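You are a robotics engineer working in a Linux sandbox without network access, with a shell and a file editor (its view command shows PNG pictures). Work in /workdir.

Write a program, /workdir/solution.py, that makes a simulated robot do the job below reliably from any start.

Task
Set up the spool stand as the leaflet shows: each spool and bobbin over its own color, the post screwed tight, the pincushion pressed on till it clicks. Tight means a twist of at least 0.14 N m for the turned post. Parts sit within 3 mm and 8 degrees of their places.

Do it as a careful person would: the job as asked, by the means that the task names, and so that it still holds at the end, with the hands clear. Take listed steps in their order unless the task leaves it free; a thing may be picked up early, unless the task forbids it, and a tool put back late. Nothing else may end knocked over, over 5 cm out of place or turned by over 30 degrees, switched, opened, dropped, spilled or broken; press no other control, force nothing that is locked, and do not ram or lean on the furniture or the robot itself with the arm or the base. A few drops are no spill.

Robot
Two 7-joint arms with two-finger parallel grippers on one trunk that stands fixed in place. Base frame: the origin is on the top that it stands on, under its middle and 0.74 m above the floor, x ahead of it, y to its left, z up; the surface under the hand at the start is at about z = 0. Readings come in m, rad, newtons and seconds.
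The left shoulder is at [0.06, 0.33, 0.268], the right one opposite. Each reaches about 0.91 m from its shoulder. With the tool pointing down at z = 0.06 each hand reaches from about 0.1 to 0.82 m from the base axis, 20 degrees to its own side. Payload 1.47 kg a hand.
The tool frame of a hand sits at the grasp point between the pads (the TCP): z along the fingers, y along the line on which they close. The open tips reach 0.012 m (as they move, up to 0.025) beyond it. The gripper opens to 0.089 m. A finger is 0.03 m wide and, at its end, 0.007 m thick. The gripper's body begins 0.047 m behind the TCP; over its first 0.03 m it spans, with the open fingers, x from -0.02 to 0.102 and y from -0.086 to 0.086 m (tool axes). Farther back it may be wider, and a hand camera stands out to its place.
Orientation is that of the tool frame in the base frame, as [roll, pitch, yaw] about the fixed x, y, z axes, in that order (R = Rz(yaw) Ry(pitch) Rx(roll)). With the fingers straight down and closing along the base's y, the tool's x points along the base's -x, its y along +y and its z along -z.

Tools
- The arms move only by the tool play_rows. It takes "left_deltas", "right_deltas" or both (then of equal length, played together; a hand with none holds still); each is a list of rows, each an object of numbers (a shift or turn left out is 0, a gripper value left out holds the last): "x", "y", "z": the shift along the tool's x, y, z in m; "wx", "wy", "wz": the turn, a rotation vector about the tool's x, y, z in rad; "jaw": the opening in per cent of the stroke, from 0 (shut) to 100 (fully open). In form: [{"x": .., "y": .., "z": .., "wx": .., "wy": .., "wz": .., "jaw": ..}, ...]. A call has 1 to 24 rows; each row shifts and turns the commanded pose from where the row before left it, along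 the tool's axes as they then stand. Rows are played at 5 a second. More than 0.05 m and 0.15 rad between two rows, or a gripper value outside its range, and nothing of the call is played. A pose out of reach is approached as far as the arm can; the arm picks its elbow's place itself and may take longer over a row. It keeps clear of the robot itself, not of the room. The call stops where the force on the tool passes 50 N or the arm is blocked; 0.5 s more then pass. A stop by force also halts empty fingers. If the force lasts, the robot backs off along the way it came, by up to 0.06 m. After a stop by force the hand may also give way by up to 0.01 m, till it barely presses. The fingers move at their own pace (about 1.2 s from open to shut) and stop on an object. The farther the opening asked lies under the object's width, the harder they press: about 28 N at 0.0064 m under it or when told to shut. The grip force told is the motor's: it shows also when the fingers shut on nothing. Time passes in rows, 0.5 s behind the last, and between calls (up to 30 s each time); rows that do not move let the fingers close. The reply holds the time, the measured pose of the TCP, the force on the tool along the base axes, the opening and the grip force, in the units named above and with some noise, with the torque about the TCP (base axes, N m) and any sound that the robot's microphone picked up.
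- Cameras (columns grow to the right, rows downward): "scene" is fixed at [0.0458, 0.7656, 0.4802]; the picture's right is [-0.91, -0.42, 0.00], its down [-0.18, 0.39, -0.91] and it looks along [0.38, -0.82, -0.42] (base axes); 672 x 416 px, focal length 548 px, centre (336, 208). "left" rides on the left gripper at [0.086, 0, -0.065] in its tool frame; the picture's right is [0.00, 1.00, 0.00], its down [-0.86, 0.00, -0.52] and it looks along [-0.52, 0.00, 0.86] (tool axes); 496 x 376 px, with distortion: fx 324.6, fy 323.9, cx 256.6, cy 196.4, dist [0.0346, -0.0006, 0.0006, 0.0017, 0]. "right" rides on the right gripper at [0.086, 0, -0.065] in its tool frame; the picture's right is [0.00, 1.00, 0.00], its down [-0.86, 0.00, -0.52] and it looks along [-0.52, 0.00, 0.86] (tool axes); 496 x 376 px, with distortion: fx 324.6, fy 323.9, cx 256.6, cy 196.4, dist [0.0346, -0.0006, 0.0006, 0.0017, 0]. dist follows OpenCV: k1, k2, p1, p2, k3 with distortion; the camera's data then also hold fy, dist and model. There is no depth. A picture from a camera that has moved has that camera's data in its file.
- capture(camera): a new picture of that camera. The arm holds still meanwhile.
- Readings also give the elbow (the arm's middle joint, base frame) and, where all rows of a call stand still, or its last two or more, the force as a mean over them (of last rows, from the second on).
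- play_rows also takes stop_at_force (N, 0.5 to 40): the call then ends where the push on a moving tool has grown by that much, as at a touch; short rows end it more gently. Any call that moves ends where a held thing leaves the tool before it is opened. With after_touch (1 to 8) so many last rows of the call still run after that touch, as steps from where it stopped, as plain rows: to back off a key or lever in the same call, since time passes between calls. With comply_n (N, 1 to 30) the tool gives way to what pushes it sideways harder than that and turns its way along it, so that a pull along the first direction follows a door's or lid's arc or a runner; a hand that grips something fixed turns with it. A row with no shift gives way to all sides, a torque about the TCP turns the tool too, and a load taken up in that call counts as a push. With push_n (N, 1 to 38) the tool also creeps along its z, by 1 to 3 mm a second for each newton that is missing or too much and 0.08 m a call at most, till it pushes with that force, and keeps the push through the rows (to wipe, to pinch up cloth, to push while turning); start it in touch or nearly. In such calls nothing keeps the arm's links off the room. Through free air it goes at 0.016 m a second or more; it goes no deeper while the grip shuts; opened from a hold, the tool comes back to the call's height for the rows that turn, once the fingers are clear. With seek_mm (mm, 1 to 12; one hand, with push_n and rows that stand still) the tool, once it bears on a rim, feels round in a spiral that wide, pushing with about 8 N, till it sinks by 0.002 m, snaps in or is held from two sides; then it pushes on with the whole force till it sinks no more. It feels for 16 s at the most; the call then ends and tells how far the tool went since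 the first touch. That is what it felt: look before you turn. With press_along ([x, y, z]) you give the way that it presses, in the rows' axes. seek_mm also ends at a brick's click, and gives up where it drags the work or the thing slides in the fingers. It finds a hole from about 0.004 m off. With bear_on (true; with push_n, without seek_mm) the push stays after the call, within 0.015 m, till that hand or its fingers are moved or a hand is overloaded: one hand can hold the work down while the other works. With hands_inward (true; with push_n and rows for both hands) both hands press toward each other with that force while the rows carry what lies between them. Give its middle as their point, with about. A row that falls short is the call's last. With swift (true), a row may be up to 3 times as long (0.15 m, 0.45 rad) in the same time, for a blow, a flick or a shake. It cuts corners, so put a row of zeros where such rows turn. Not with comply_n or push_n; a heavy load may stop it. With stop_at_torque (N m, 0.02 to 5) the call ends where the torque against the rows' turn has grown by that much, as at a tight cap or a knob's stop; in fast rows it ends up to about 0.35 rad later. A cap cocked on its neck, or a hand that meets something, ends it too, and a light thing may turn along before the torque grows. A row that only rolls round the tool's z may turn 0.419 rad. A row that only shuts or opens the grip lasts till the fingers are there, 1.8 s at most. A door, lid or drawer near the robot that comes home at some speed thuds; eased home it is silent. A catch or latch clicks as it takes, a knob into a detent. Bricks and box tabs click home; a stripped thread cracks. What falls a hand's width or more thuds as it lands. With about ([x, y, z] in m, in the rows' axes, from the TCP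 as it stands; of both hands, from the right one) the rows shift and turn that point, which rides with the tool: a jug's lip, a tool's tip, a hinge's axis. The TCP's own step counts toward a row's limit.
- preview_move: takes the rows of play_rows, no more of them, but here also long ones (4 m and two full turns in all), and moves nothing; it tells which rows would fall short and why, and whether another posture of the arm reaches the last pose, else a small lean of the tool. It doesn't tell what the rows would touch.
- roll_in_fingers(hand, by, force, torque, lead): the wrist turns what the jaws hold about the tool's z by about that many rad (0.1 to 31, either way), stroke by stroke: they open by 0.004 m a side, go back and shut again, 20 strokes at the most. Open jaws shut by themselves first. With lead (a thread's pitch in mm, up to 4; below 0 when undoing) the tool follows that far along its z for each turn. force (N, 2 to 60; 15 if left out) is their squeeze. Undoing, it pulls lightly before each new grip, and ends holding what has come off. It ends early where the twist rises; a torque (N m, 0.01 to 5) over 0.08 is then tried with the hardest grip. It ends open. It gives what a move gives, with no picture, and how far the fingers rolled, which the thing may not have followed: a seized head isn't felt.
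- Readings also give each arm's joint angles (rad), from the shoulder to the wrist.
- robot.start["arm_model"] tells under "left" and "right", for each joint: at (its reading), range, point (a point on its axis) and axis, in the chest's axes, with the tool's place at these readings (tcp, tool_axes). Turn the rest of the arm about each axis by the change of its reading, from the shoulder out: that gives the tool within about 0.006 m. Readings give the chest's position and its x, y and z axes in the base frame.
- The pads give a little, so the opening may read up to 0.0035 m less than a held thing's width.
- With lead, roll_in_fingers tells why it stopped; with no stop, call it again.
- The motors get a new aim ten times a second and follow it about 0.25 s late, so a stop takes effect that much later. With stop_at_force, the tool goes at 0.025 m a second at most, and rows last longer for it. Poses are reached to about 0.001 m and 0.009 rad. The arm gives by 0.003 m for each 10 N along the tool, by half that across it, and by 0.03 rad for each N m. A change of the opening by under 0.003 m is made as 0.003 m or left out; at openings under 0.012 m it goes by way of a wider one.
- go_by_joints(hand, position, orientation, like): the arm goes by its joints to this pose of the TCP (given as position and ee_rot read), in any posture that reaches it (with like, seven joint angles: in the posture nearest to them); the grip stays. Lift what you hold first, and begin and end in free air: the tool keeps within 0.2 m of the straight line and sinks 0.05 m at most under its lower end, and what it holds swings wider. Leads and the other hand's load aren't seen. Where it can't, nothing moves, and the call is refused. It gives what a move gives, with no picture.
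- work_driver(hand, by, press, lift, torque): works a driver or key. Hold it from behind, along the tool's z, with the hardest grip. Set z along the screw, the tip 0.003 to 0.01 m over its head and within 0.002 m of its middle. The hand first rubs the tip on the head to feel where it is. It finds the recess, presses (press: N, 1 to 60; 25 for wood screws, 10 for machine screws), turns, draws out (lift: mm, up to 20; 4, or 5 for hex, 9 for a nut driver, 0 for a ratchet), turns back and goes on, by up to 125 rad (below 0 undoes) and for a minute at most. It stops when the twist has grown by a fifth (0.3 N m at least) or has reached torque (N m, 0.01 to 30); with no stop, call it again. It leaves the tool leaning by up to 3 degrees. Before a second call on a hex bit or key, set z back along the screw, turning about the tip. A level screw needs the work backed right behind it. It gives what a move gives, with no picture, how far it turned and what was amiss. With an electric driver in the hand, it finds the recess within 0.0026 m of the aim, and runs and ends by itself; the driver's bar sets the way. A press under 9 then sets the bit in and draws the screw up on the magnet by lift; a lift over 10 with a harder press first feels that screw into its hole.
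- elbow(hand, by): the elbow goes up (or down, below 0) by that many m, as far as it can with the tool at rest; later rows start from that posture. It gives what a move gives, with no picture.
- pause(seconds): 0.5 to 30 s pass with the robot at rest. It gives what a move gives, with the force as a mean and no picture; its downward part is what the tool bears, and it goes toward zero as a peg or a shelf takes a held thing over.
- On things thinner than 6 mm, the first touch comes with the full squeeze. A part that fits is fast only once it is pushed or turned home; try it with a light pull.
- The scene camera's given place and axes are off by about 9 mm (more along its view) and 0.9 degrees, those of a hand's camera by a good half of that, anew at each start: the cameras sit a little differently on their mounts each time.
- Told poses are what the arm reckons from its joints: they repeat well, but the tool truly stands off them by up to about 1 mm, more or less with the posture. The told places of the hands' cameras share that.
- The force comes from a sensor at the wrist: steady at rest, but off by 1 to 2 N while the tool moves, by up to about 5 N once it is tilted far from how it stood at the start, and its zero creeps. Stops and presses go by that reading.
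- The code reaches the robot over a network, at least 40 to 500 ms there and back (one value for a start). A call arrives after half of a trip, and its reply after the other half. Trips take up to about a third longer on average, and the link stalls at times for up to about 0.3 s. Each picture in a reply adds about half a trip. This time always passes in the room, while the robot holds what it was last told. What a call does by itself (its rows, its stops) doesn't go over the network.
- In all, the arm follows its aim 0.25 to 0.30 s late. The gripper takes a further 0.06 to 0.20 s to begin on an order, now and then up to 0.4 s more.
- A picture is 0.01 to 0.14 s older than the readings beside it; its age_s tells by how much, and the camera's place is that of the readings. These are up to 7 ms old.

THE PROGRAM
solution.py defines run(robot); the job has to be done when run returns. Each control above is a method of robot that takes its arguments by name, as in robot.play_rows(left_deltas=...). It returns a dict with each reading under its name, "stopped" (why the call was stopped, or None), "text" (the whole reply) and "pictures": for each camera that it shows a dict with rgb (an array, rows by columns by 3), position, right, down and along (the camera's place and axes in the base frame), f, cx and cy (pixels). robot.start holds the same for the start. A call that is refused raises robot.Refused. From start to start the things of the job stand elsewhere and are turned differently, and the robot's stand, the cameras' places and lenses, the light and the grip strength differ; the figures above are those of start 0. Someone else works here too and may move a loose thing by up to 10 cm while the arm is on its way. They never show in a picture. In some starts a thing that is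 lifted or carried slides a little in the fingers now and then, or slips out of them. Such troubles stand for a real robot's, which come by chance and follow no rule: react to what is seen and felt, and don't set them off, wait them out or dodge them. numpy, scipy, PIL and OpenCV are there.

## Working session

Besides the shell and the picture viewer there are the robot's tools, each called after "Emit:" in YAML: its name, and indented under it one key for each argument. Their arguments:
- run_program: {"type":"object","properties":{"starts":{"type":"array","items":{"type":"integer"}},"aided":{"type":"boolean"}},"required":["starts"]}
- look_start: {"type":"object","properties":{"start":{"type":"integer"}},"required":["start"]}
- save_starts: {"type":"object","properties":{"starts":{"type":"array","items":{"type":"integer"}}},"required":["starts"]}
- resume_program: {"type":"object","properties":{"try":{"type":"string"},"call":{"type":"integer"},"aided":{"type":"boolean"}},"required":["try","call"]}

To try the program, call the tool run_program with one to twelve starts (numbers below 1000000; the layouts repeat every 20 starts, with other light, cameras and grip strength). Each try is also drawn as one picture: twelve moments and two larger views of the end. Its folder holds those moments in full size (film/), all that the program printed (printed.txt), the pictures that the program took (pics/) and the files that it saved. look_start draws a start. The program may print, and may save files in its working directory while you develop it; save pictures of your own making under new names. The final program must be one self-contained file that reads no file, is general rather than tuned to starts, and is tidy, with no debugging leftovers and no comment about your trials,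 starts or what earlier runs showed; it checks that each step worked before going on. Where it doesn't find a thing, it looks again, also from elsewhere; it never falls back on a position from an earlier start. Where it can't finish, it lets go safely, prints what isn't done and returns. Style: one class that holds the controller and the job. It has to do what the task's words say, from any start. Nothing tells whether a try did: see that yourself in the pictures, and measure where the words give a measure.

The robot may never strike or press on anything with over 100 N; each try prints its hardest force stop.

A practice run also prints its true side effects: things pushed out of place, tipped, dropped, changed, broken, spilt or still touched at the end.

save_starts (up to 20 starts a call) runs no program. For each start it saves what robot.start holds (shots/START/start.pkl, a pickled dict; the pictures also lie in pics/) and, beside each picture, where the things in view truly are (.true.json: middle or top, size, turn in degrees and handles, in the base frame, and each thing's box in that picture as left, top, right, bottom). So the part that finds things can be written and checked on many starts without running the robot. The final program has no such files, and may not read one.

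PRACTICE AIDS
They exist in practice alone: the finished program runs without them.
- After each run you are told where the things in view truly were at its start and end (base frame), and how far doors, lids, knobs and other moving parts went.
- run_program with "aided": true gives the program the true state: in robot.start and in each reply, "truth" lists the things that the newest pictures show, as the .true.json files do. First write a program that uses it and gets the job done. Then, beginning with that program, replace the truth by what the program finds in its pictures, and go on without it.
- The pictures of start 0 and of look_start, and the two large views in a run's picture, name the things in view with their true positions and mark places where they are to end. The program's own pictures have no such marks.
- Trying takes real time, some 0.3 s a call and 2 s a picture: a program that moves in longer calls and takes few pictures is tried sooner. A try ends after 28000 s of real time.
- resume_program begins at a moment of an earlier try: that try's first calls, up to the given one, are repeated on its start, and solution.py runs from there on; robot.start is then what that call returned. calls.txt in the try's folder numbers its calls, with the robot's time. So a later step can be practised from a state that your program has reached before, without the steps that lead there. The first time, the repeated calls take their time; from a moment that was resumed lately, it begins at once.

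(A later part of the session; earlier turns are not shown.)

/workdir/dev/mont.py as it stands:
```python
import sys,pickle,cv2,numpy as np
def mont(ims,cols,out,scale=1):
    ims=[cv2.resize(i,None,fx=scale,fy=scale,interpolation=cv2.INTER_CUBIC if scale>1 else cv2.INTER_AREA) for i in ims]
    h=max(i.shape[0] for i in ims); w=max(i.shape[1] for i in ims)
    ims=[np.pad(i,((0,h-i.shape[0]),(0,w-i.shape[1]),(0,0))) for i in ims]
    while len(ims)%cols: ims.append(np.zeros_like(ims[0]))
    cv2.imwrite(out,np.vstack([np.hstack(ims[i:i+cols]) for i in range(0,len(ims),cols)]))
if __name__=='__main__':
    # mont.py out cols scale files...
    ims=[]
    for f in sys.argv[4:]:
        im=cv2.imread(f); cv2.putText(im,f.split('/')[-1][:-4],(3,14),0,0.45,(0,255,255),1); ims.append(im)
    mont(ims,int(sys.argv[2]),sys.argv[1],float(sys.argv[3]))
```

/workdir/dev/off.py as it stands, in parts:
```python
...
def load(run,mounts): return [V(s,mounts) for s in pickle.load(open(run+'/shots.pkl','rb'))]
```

Emit:
run_program:
  starts: [22,25,26,29,30,31,33,36,38]
  aided: true

```text
start 22: the program ran to its end; ended at 109 s after 67 calls; force stops 0; side effects: none; picture: runs/010_start22/film.png
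truly, at the start (base frame, m): spool stand base middle [0.323, -0.076, 0.041], turned -83.0 degrees; red quilting spool middle [0.318, 0.132, 0.029], turned -51.0 degrees; red bobbin middle [0.319, 0.277, 0.01], turned -38.0 degrees; yellow quilting spool middle [0.439, 0.284, 0.015], turned 115.0 degrees; blue quilting spool middle [0.329, 0.229, 0.029], turned -180.0 degrees; blue bobbin middle [0.272, 0.044, 0.011], turned -170.0 degrees; turned post middle [0.319, -0.345, 0.018], turned 22.0 degrees; tomato pincushion middle [0.356, -0.266, 0.032], turned -97.0 degrees; quilting thread board middle [0.33, 0.16, 0.004], turned -90.0 degrees; spool stand leaflet middle [0.59, 0.013, 0.133], turned -80.0 degrees; pincushion board middle [0.33, -0.25, 0.004], turned -90.0 degrees
truly, at the end (base frame, m): spool stand base middle [0.323, -0.076, 0.041], turned -83.0 degrees; red quilting spool middle [0.318, 0.132, 0.029], turned -51.0 degrees; red bobbin middle [0.319, 0.277, 0.01], turned -38.0 degrees; yellow quilting spool middle [0.439, 0.284, 0.015], turned 115.0 degrees; blue quilting spool middle [0.329, 0.229, 0.029], turned -180.0 degrees; blue bobbin middle [0.272, 0.044, 0.011], turned -170.0 degrees; turned post middle [0.319, -0.345, 0.018], turned 22.0 degrees; tomato pincushion middle [0.356, -0.266, 0.032], turned -97.0 degrees; pincushion board middle [0.33, -0.25, 0.004], turned -90.0 degrees
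stopped (left hand): the arm was blocked (forearm on something outside); the commanded pose is now the measured one

start 25: the program ran to its end; ended at 107 s after 66 calls; force stops 0; side effects: none; picture: runs/010_start25/film.png
truly, at the start (base frame, m): spool stand base middle [0.223, -0.119, 0.041], turned -89.0 degrees; red quilting spool middle [0.358, -0.013, 0.015], turned -167.0 degrees; red bobbin middle [0.145, 0.0, 0.006], turned 161.0 degrees; yellow quilting spool middle [0.12, 0.164, 0.015], turned 81.0 degrees; yellow bobbin middle [0.245, 0.065, 0.014], turned 35.0 degrees; blue quilting spool middle [0.283, 0.164, 0.029], turned -164.0 degrees; blue bobbin middle [0.298, 0.06, 0.014], turned 80.0 degrees; turned post middle [0.308, -0.313, 0.019], turned -49.0 degrees; tomato pincushion middle [0.268, -0.465, 0.024], turned -106.0 degrees; spool stand leaflet middle [0.519, -0.025, 0.133], turned -88.0 degrees; pincushion board middle [0.235, -0.301, 0.004], turned -85.0 degrees; quilting thread board middle [0.23, 0.11, 0.004], turned -90.0 degrees
truly, at the end (base frame, m): spool stand base middle [0.223, -0.119, 0.041], turned -89.0 degrees; red quilting spool middle [0.358, -0.013, 0.015], turned -167.0 degrees; red bobbin middle [0.145, 0.0, 0.006], turned 161.0 degrees; yellow quilting spool middle [0.12, 0.164, 0.015], turned 81.0 degrees; yellow bobbin middle [0.245, 0.065, 0.014], turned 35.0 degrees; blue quilting spool middle [0.283, 0.164, 0.029], turned -164.0 degrees; blue bobbin middle [0.298, 0.06, 0.014], turned 80.0 degrees; turned post middle [0.308, -0.313, 0.019], turned -49.0 degrees; tomato pincushion middle [0.268, -0.465, 0.024], turned -106.0 degrees; pincushion board middle [0.235, -0.301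, 0.004], turned -85.0 degrees
refused [0.1  0.16 0.12] [ 0.28 -1.92  1.    3.03  1.03  1.96 -2.76] it found no way there; nothing moved

start 26: the program ran to its end; ended at 117 s after 67 calls; force stops 0; side effects: none; picture: runs/010_start26/film.png
truly, at the start (base frame, m): spool stand base middle [0.329, -0.062, 0.041], turned 167.0 degrees; red quilting spool middle [0.302, 0.186, 0.029], turned -164.0 degrees; red bobbin middle [0.289, 0.277, 0.01], turned -165.0 degrees; yellow quilting spool middle [0.401, 0.265, 0.029], turned 48.0 degrees; yellow bobbin middle [0.244, 0.088, 0.011], turned 102.0 degrees; blue quilting spool middle [0.353, 0.08, 0.029], turned 56.0 degrees; blue bobbin middle [0.426, 0.165, 0.01], turned -89.0 degrees; turned post middle [0.307, -0.288, 0.021], turned -128.0 degrees; tomato pincushion middle [0.397, -0.248, 0.032], turned 72.0 degrees; spool stand leaflet middle [0.597, 0.066, 0.133], turned -84.0 degrees; quilting thread board middle [0.33, 0.16, 0.004], turned -90.0 degrees; pincushion board middle [0.334, -0.256, 0.004], turned -90.0 degrees
truly, at the end (base frame, m): spool stand base middle [0.329, -0.062, 0.041], turned 167.0 degrees; red quilting spool middle [0.302, 0.186, 0.029], turned -164.0 degrees; red bobbin middle [0.289, 0.277, 0.01], turned -165.0 degrees; yellow quilting spool middle [0.401, 0.265, 0.029], turned 48.0 degrees; yellow bobbin middle [0.244, 0.088, 0.011], turned 102.0 degrees; blue quilting spool middle [0.353, 0.08, 0.029], turned 56.0 degrees; blue bobbin middle [0.426, 0.165, 0.01], turned -89.0 degrees; turned post middle [0.307, -0.288, 0.021], turned -128.0 degrees; tomato pincushion middle [0.397, -0.248, 0.032], turned 72.0 degrees; pincushion board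 middle [0.334, -0.256, 0.004], turned -90.0 degrees

start 29: the program ran to its end; ended at 124 s after 65 calls; force stops 0; side effects: none; picture: runs/010_start29/film.png
truly, at the start (base frame, m): spool stand base middle [0.258, -0.118, 0.041], turned -170.0 degrees; red quilting spool middle [0.267, 0.021, 0.029], turned 113.0 degrees; red bobbin middle [0.363, 0.065, 0.01], turned -106.0 degrees; yellow quilting spool middle [0.32, 0.18, 0.029], turned -99.0 degrees; yellow bobbin middle [0.359, -0.01, 0.006], turned 88.0 degrees; blue quilting spool middle [0.349, 0.124, 0.029], turned -24.0 degrees; blue bobbin middle [0.206, 0.105, 0.014], turned -2.0 degrees; turned post middle [0.29, -0.426, 0.013], turned -102.0 degrees; tomato pincushion middle [0.226, -0.31, 0.032], turned -113.0 degrees; spool stand leaflet middle [0.536, -0.184, 0.133], turned -97.0 degrees; pincushion board middle [0.28, -0.3, 0.004], turned -90.0 degrees; quilting thread board middle [0.274, 0.117, 0.004], turned -99.0 degrees
truly, at the end (base frame, m): spool stand base middle [0.258, -0.118, 0.041], turned -170.0 degrees; red quilting spool middle [0.267, 0.021, 0.029], turned 113.0 degrees; red bobbin middle [0.363, 0.065, 0.01], turned -106.0 degrees; yellow quilting spool middle [0.32, 0.18, 0.029], turned -99.0 degrees; yellow bobbin middle [0.359, -0.01, 0.006], turned 88.0 degrees; blue quilting spool middle [0.349, 0.124, 0.029], turned -24.0 degrees; blue bobbin middle [0.206, 0.105, 0.014], turned -2.0 degrees; turned post middle [0.29, -0.426, 0.013], turned -102.0 degrees; tomato pincushion middle [0.226, -0.31, 0.032], turned -113.0 degrees; pincushion board middle [0.28, -0.3, 0.004], turned -90.0 degrees
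no ik [ 0.22916416 -0.30762687  0.1396564 ]

start 30: the program ran to its end; ended at 92 s after 62 calls; force stops 0; side effects: none; picture: runs/010_start30/film.png
truly, at the start (base frame, m): spool stand base middle [0.321, -0.016, 0.041], turned 0.0 degrees; red quilting spool middle [0.275, 0.269, 0.029], turned -114.0 degrees; red bobbin middle [0.243, 0.221, 0.01], turned -103.0 degrees; yellow quilting spool middle [0.377, 0.232, 0.029], turned -164.0 degrees; yellow bobbin middle [0.244, 0.329, 0.01], turned -139.0 degrees; blue quilting spool middle [0.288, 0.125, 0.029], turned -114.0 degrees; blue bobbin middle [0.415, 0.183, 0.011], turned -121.0 degrees; turned post middle [0.39, -0.235, 0.021], turned -21.0 degrees; tomato pincushion middle [0.207, -0.212, 0.023], turned 76.0 degrees; spool stand leaflet middle [0.556, 0.009, 0.133], turned -88.0 degrees; pincushion board middle [0.328, -0.218, 0.004], turned -99.0 degrees; quilting thread board middle [0.33, 0.21, 0.004], turned -90.0 degrees
truly, at the end (base frame, m): spool stand base middle [0.321, -0.016, 0.041], turned 0.0 degrees; red quilting spool middle [0.275, 0.269, 0.029], turned -114.0 degrees; red bobbin middle [0.243, 0.221, 0.01], turned -103.0 degrees; yellow quilting spool middle [0.377, 0.232, 0.029], turned -164.0 degrees; yellow bobbin middle [0.244, 0.329, 0.01], turned -139.0 degrees; blue quilting spool middle [0.288, 0.125, 0.029], turned -114.0 degrees; blue bobbin middle [0.415, 0.183, 0.011], turned -121.0 degrees; tomato pincushion middle [0.207, -0.212, 0.023], turned 76.0 degrees; quilting thread board middle [0.33, 0.21, 0.004], turned -90.0 degrees
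refused [ 0.19 -0.2   0.13] [ 0.1  -1.37  0.76  3.05  0.74  1.42 -2.43] it found no way there; nothing moved
refused [ 0.21 -0.21  0.13] [-0.46 -1.88  0.93  3.03  1.1   1.94 -1.52] it found no way there; nothing moved
refused [0.24 0.22 0.12] [-0.24 -1.28  0.84  3.05  0.94  1.31 -1.25] it found no way there; nothing moved
no ik [0.23743953 0.31127558 0.11605824]

start 31: the program ran to its end; ended at 102 s after 65 calls; force stops 0; side effects: none; picture: runs/010_start31/film.png
truly, at the start (base frame, m): spool stand base middle [0.248, -0.165, 0.041], turned 101.0 degrees; red quilting spool middle [0.293, -0.001, 0.029], turned 88.0 degrees; red bobbin middle [0.275, 0.098, 0.014], turned -178.0 degrees; yellow quilting spool middle [0.281, 0.16, 0.029], turned 38.0 degrees; yellow bobbin middle [0.34, 0.003, 0.014], turned 25.0 degrees; blue quilting spool middle [0.345, 0.125, 0.029], turned 87.0 degrees; blue bobbin middle [0.256, -0.066, 0.01], turned -177.0 degrees; turned post middle [0.273, -0.427, 0.02], turned 38.0 degrees; tomato pincushion middle [0.285, -0.352, 0.032], turned -66.0 degrees; spool stand leaflet middle [0.537, -0.107, 0.133], turned -89.0 degrees; quilting thread board middle [0.28, 0.06, 0.004], turned -90.0 degrees; pincushion board middle [0.267, -0.361, 0.004], turned -83.0 degrees
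truly, at the end (base frame, m): spool stand base middle [0.248, -0.165, 0.041], turned 101.0 degrees; red quilting spool middle [0.293, -0.001, 0.029], turned 88.0 degrees; red bobbin middle [0.275, 0.098, 0.014], turned -178.0 degrees; yellow quilting spool middle [0.281, 0.16, 0.029], turned 38.0 degrees; yellow bobbin middle [0.34, 0.003, 0.014], turned 25.0 degrees; blue quilting spool middle [0.345, 0.125, 0.029], turned 87.0 degrees; blue bobbin middle [0.256, -0.066, 0.01], turned -177.0 degrees; turned post middle [0.275, -0.426, 0.02], turned 38.0 degrees; tomato pincushion middle [0.259, -0.325, 0.032], turned -68.0 degrees; pincushion board middle [0.267, -0.361, 0.004], turned -83.0 degrees
no ik [ 0.23039544 -0.17140753  0.14511115]

start 33: the program ran to its end; ended at 124 s after 67 calls; force stops 0; side effects: none; picture: runs/010_start33/film.png
truly, at the start (base frame, m): spool stand base middle [0.387, -0.065, 0.041], turned -99.0 degrees; red quilting spool middle [0.329, 0.238, 0.029], turned -65.0 degrees; red bobbin middle [0.255, 0.172, 0.014], turned -101.0 degrees; yellow quilting spool middle [0.256, 0.037, 0.024], turned -44.0 degrees; yellow bobbin middle [0.38, 0.214, 0.014], turned 149.0 degrees; blue quilting spool middle [0.308, 0.165, 0.029], turned -134.0 degrees; blue bobbin middle [0.331, 0.056, 0.014], turned 154.0 degrees; turned post middle [0.42, -0.249, 0.019], turned 120.0 degrees; spool stand leaflet middle [0.618, -0.049, 0.133], turned -89.0 degrees; pincushion board middle [0.336, -0.256, 0.004], turned -93.0 degrees; quilting thread board middle [0.333, 0.164, 0.004], turned -86.0 degrees
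truly, at the end (base frame, m): spool stand base middle [0.387, -0.065, 0.041], turned -99.0 degrees; red quilting spool middle [0.329, 0.238, 0.029], turned -65.0 degrees; red bobbin middle [0.255, 0.172, 0.014], turned -101.0 degrees; yellow quilting spool middle [0.256, 0.037, 0.024], turned -44.0 degrees; yellow bobbin middle [0.38, 0.214, 0.014], turned 149.0 degrees; blue quilting spool middle [0.308, 0.165, 0.029], turned -134.0 degrees; blue bobbin middle [0.331, 0.056, 0.014], turned 154.0 degrees; turned post middle [0.42, -0.249, 0.019], turned 120.0 degrees; pincushion board middle [0.336, -0.256, 0.004], turned -93.0 degrees

start 36: the program ran to its end; ended at 86 s after 67 calls; force stops 0; side effects: none; picture: runs/010_start36/film.png
truly, at the start (base frame, m): spool stand base middle [0.301, -0.092, 0.041], turned -90.0 degrees; red quilting spool middle [0.316, 0.161, 0.029], turned -142.0 degrees; red bobbin middle [0.364, 0.213, 0.011], turned -77.0 degrees; yellow quilting spool middle [0.384, 0.191, 0.015], turned -82.0 degrees; yellow bobbin middle [0.271, 0.045, 0.014], turned 71.0 degrees; blue quilting spool middle [0.203, 0.058, 0.029], turned -24.0 degrees; blue bobbin middle [0.211, 0.117, 0.014], turned 17.0 degrees; turned post middle [0.25, -0.229, 0.02], turned 160.0 degrees; tomato pincushion middle [0.358, -0.247, 0.032], turned -41.0 degrees; spool stand leaflet middle [0.562, -0.128, 0.133], turned -90.0 degrees; quilting thread board middle [0.28, 0.11, 0.004], turned -90.0 degrees; pincushion board middle [0.28, -0.3, 0.004], turned -90.0 degrees
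truly, at the end (base frame, m): spool stand base middle [0.301, -0.092, 0.041], turned -90.0 degrees; red quilting spool middle [0.316, 0.161, 0.029], turned -142.0 degrees; red bobbin middle [0.364, 0.213, 0.011], turned -77.0 degrees; yellow quilting spool middle [0.384, 0.191, 0.015], turned -82.0 degrees; yellow bobbin middle [0.271, 0.045, 0.014], turned 71.0 degrees; blue quilting spool middle [0.203, 0.058, 0.029], turned -24.0 degrees; blue bobbin middle [0.211, 0.117, 0.014], turned 17.0 degrees; turned post middle [0.25, -0.229, 0.02], turned 160.0 degrees; tomato pincushion middle [0.358, -0.247, 0.032], turned -41.0 degrees; pincushion board middle [0.28, -0.3, 0.004], turned -90.0 degrees

start 38: the program ran to its end; ended at 106 s after 65 calls; force stops 0; side effects: none; picture: runs/010_start38/film.png
truly, at the start (base frame, m): spool stand base middle [0.317, 0.036, 0.041], turned 164.0 degrees; red quilting spool middle [0.34, 0.254, 0.029], turned 160.0 degrees; red bobbin middle [0.295, 0.224, 0.014], turned 156.0 degrees; yellow quilting spool middle [0.317, 0.347, 0.029], turned -160.0 degrees; yellow bobbin middle [0.345, 0.159, 0.014], turned 168.0 degrees; blue quilting spool middle [0.405, 0.287, 0.029], turned -94.0 degrees; blue bobbin middle [0.248, 0.324, 0.011], turned -133.0 degrees; turned post middle [0.32, -0.085, 0.021], turned 116.0 degrees; spool stand leaflet middle [0.562, 0.057, 0.133], turned -87.0 degrees; pincushion board middle [0.33, -0.15, 0.004], turned -90.0 degrees; quilting thread board middle [0.34, 0.267, 0.004], turned -84.0 degrees
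truly, at the end (base frame, m): spool stand base middle [0.317, 0.036, 0.041], turned 164.0 degrees; red quilting spool middle [0.34, 0.254, 0.029], turned 160.0 degrees; red bobbin middle [0.295, 0.224, 0.014], turned 156.0 degrees; yellow quilting spool middle [0.317, 0.347, 0.029], turned -160.0 degrees; yellow bobbin middle [0.345, 0.159, 0.014], turned 168.0 degrees; blue quilting spool middle [0.405, 0.287, 0.029], turned -94.0 degrees; blue bobbin middle [0.248, 0.324, 0.011], turned -133.0 degrees; turned post middle [0.32, -0.085, 0.021], turned 116.0 degrees; tomato pincushion middle [0.296, -0.313, 0.024], turned -8.0 degrees; quilting thread board middle [0.34, 0.267, 0.004], turned -84.0 degrees
no ik [0.25136049 0.32191414 0.1186564 ]
```

```bash
cd /workdir; python3 - <<'EOF'
import pickle,cv2,sys,glob
sys.path.insert(0,'dev')
from mont import mont
ims=[]
for r in sorted(glob.glob('runs/010_*'))[:9]:
    S=pickle.load(open(r+'/shots.pkl','rb'))
    ims+=[s['pic']['rgb'][:,:,::-1] for s in S if s['tag']=='survey']
mont(ims[:36],6,'v/a.png',0.5)
EOF
```

```text
(no output)
```

View /workdir/v/a.png

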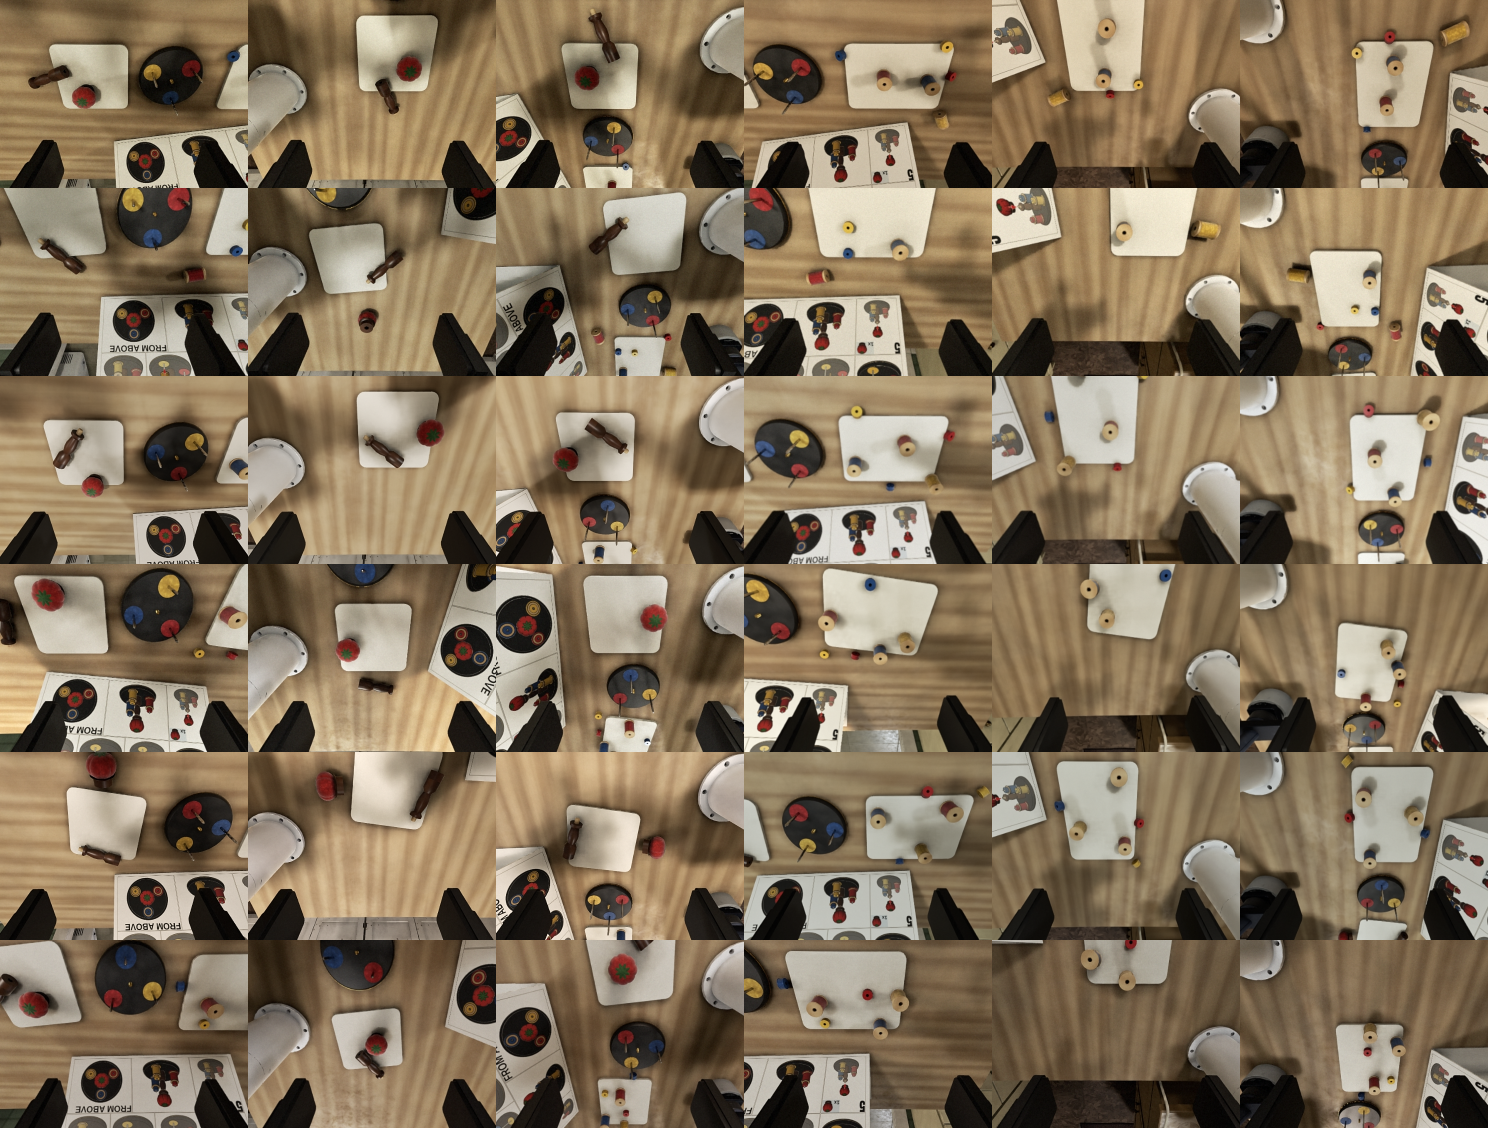

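```bash
cd /workdir
mkdir -p src; cat > src/1_basics.py <<'EOF'
"""Set up the spool stand in the leaflet's order: post, spools, bobbins, pincushion.

The hand cameras are calibrated on the stand's coloured pads, and every part is
measured by fitting its outline to the pictures. Grasps and arm postures are chosen
against a model of the table's things. Each step is checked by feel and by sight.
All lengths are in metres and all poses in the base frame, unless said otherwise.
"""
from itertools import product
from types import SimpleNamespace as Record

import cv2
import numpy as np
from scipy.ndimage import map_coordinates
from scipy.optimize import least_squares
from scipy.spatial.transform import Rotation

HANDS = ("left", "right")
COLOURS = ("red", "yellow", "blue")
UP = np.array([0.0, 0.0, 1.0])

# The hand camera in the tool frame: its place, and its right, down and along as columns.
CAMERA_AT = np.array([0.0858, 0.0, -0.0651])
CAMERA_AXES = np.array([[0.0, -0.8563, -0.5165], [1.0, 0.0, 0.0], [0.0, -0.5165, 0.8563]])
STROKE = 0.0888

# The stand's base, the boards and the leaflet.
BASE_RADIUS, BASE_TOP = 0.071, 0.018
PAD_RING, PAD_RADIUS, PAD_TOP = 0.046, 0.0187, 0.019
PIN_TOP, STUD_TOP = 0.081, 0.030
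BOARD_TOP = 0.008
LEAFLET_WIDTH, LEAFLET_HEIGHT = 0.42, 0.265


def turned(*points):
    """Slices (z0, r0, z1, r1, finish) of a turned shape, from (z, r, finish) points in mm."""
    return [(a[0] / 1e3, a[1] / 1e3, b[0] / 1e3, b[1] / 1e3, a[2])
            for a, b in zip(points, points[1:]) if b[0] > a[0]]


# Each kind of part about its middle, z up as on the finished stand. The finish "own" is the
# part's colour; seat is the height of its middle on the stand; holes are (z, radius).
KINDS = {
    "spool": Record(
        half=0.021, radius=0.015, seat=0.040, reversible=True,
        holes=[(-0.021, 0.0031), (0.021, 0.0031)],
        slices=turned((-21, 15, "wood"), (-17.7, 15, ""), (-17.7, 13.9, "own"), (17.7, 13.9, ""),
                      (17.7, 15, "wood"), (21, 15, ""))),
    "bobbin": Record(
        half=0.006, radius=0.010, seat=0.067, reversible=True,
        holes=[(-0.006, 0.003), (0.006, 0.003)],
        slices=turned((-6, 10, "own"), (6, 10, ""))),
    "post": Record(
        half=0.0495, radius=0.013, seat=0.0675, reversible=False, holes=[],
        slices=turned((-49.5, 13, "own"), (-18.5, 13, "own"), (-10.5, 7.8, "own"), (4, 10.6, "own"),
                      (11, 10.6, "own"), (30, 7.7, "own"), (35, 12.5, "own"), (40.5, 12.5, ""),
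                      (40.5, 4.5, "wood"), (49.5, 4.5, ""))),
    "cushion": Record(
        half=0.024, radius=0.0255, seat=0.131, reversible=False, holes=[],
        slices=turned((-24, 16.5, "brown"), (-12, 16.5, "brown"), (-10, 21.3, "brown"), (-8, 21.3, ""),
                      (-8, 19, "own"), (-2, 23.8, "own"), (3, 25.4, "own"), (9, 25.4, "own"),
                      (15, 23, "own"), (20, 18, "own"), (23, 11.5, "green"), (24, 7, ""))),
}


def unit(v):
    v = np.asarray(v, float)
    return v / np.maximum(np.linalg.norm(v, axis=-1, keepdims=True), 1e-12)


def turn(vector):
    return Rotation.from_rotvec(vector).as_matrix()


def heading(angle):
    """Level unit vectors at these angles from the base's x."""
    return np.stack([np.cos(angle), np.sin(angle), np.zeros_like(angle, dtype=float)], axis=-1)


def across(axis):
    """Two unit vectors square to an axis and to each other, the first one level."""
    first = unit(np.cross(UP, axis) + [1e-9, 0.0, 0.0])
    return first, np.cross(axis, first)


def angle_between(a, b):
    return float(np.arccos(np.clip(np.dot(a, b), -1.0, 1.0)))


def pointing_down(yaw, lean=0.0):
    """Tool axes with the camera on the side `yaw`, the hand leaning to that side by `lean`."""
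    x = heading(yaw)
    return np.column_stack([x, np.cross(x, UP), -UP]) @ turn([0.0, -lean, 0.0])


def tip_reach(opening):
    """How far the fingertips stand beyond the tool point at this opening."""
    return np.sqrt(0.055 ** 2 - (opening / 2 - 0.0089) ** 2) - 0.030


def hang(kind, axis):
    """How far a part with this axis reaches below its middle."""
    rise = np.asarray(axis)[..., 2, None]
    z, r = np.array([end for s in KINDS[kind].slices for end in (s[0:2], s[2:4])]).T
    return np.max(r * np.sqrt(np.maximum(1 - rise ** 2, 0)) - z * rise, axis=-1)


EOF
cat > dev/data.py <<'EOF'
import pickle,glob,sys,os,time
sys.path.insert(0,'dev')
from mont import mont
for f in sorted(glob.glob('src/*.py')): exec(compile(open(f).read(),f,'exec'))
RUNS=sorted(glob.glob('runs/009_*')+glob.glob('runs/010_*'))
def shots(r): return pickle.load(open(r+'/shots.pkl','rb'))
def meta(r): return pickle.load(open(r+'/meta.pkl','rb'))
def truth(layout):
    import json
    T={}
    for c in ('scene','left','right'):
        for t in json.load(open(f'shots/{layout}/pics/000_{c}.true.json'))['things']: T[t['name']]=t
    return T
np.set_printoptions(suppress=True,linewidth=170)
EOF
cat > dev/c1.py <<'EOF'
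# chroma statistics by approximate truth labels
exec(open('dev/data.py').read())
H={}
def add(k,px): H.setdefault(k,[]).append(px)
def white(rgb):
    m=rgb.min(2); sel=(m>=np.percentile(m,92)); return np.median(rgb[sel],0)
for r in RUNS:
    S=shots(r); T=meta(r)['T']
    W={h:np.median([(lambda w:w/w.mean())(white(s['pic']['rgb'].astype(float))) for s in S if s['cam']==h and s['tag']=='survey'],0) for h in HANDS}
    print(r,{h:np.round(w,2) for h,w in W.items()})
    for s in S:
        p=s['pic']; img=cv2.GaussianBlur(p['rgb'].astype(np.float32)/W[s['cam']].astype(np.float32),(0,0),0.8)
        n=s['tag']
        if n in('survey',): add('survey',img[:260:3,::3].reshape(-1,3)); continue
        if n=='cal': add('cal',img[130:260,190:320].reshape(-1,3)); continue
        k=45 if 'bobbin' not in n else 25
        add(n.split()[0] if 'post' not in n else 'post',img[196-k:196+k,256-k:256+k].reshape(-1,3))
ims=[]
for k,v in H.items():
    px=np.concatenate(v); l=np.log(px+8); u=l[:,0]-l[:,1]; w=l[:,1]-l[:,2]
    ij=(np.clip((1.6-w)*150,0,374).astype(int),np.clip((u+0.9)*150,0,419).astype(int))
    h=np.zeros((375,420)); np.add.at(h,ij,1); c=np.zeros((375,420,3)); np.add.at(c,ij,px); c/=np.maximum(h,1)[...,None]
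    a=np.clip(np.log1p(h)/np.log(300),0,1)[...,None]; im=(c[...,::-1]*a+255*(1-a)).clip(0,255).astype(np.uint8).copy()
    for g in np.arange(-0.75,1.9,0.25):
        cv2.line(im,(int((g+.9)*150),0),(int((g+.9)*150),375),(0,200,0) if abs(g)<.01 else (200,200,200),1); cv2.line(im,(0,int((1.6-g)*150)),(420,int((1.6-g)*150)),(0,200,0) if abs(g)<.01 else (200,200,200),1)
    cv2.putText(im,k,(5,20),0,0.7,(0,0,0),2); ims.append(im)
mont(ims,4,'v/a.png',0.9)
EOF
python3 dev/c1.py
```

```text
runs/009_start24 {'left': array([1.03, 1.02, 0.95]), 'right': array([1.07, 1.01, 0.93])}
runs/009_start28 {'left': array([1.  , 1.02, 0.98]), 'right': array([1.01, 1.01, 0.97])}
runs/010_start22 {'left': array([1.09, 1.02, 0.89]), 'right': array([1.06, 1.03, 0.91])}
runs/010_start25 {'left': array([1.06, 1.02, 0.92]), 'right': array([1.03, 1.01, 0.96])}
runs/010_start26 {'left': array([1.02, 1.01, 0.98]), 'right': array([1.04, 1.01, 0.95])}
runs/010_start29 {'left': array([1.04, 1.02, 0.94]), 'right': array([1.03, 1.01, 0.95])}
runs/010_start30 {'left': array([1.01, 1.02, 0.97]), 'right': array([1.06, 1.  , 0.94])}
runs/010_start31 {'left': array([1.04, 1.01, 0.95]), 'right': array([1.05, 1.01, 0.95])}
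runs/010_start33 {'left': array([1.05, 1.01, 0.94]), 'right': array([0.99, 1.02, 0.99])}
runs/010_start36 {'left': array([1.02, 1.01, 0.97]), 'right': array([1.01, 1.01, 0.98])}
runs/010_start38 {'left': array([1.02, 1.01, 0.98]), 'right': array([1.02, 1.  , 0.98])}
```

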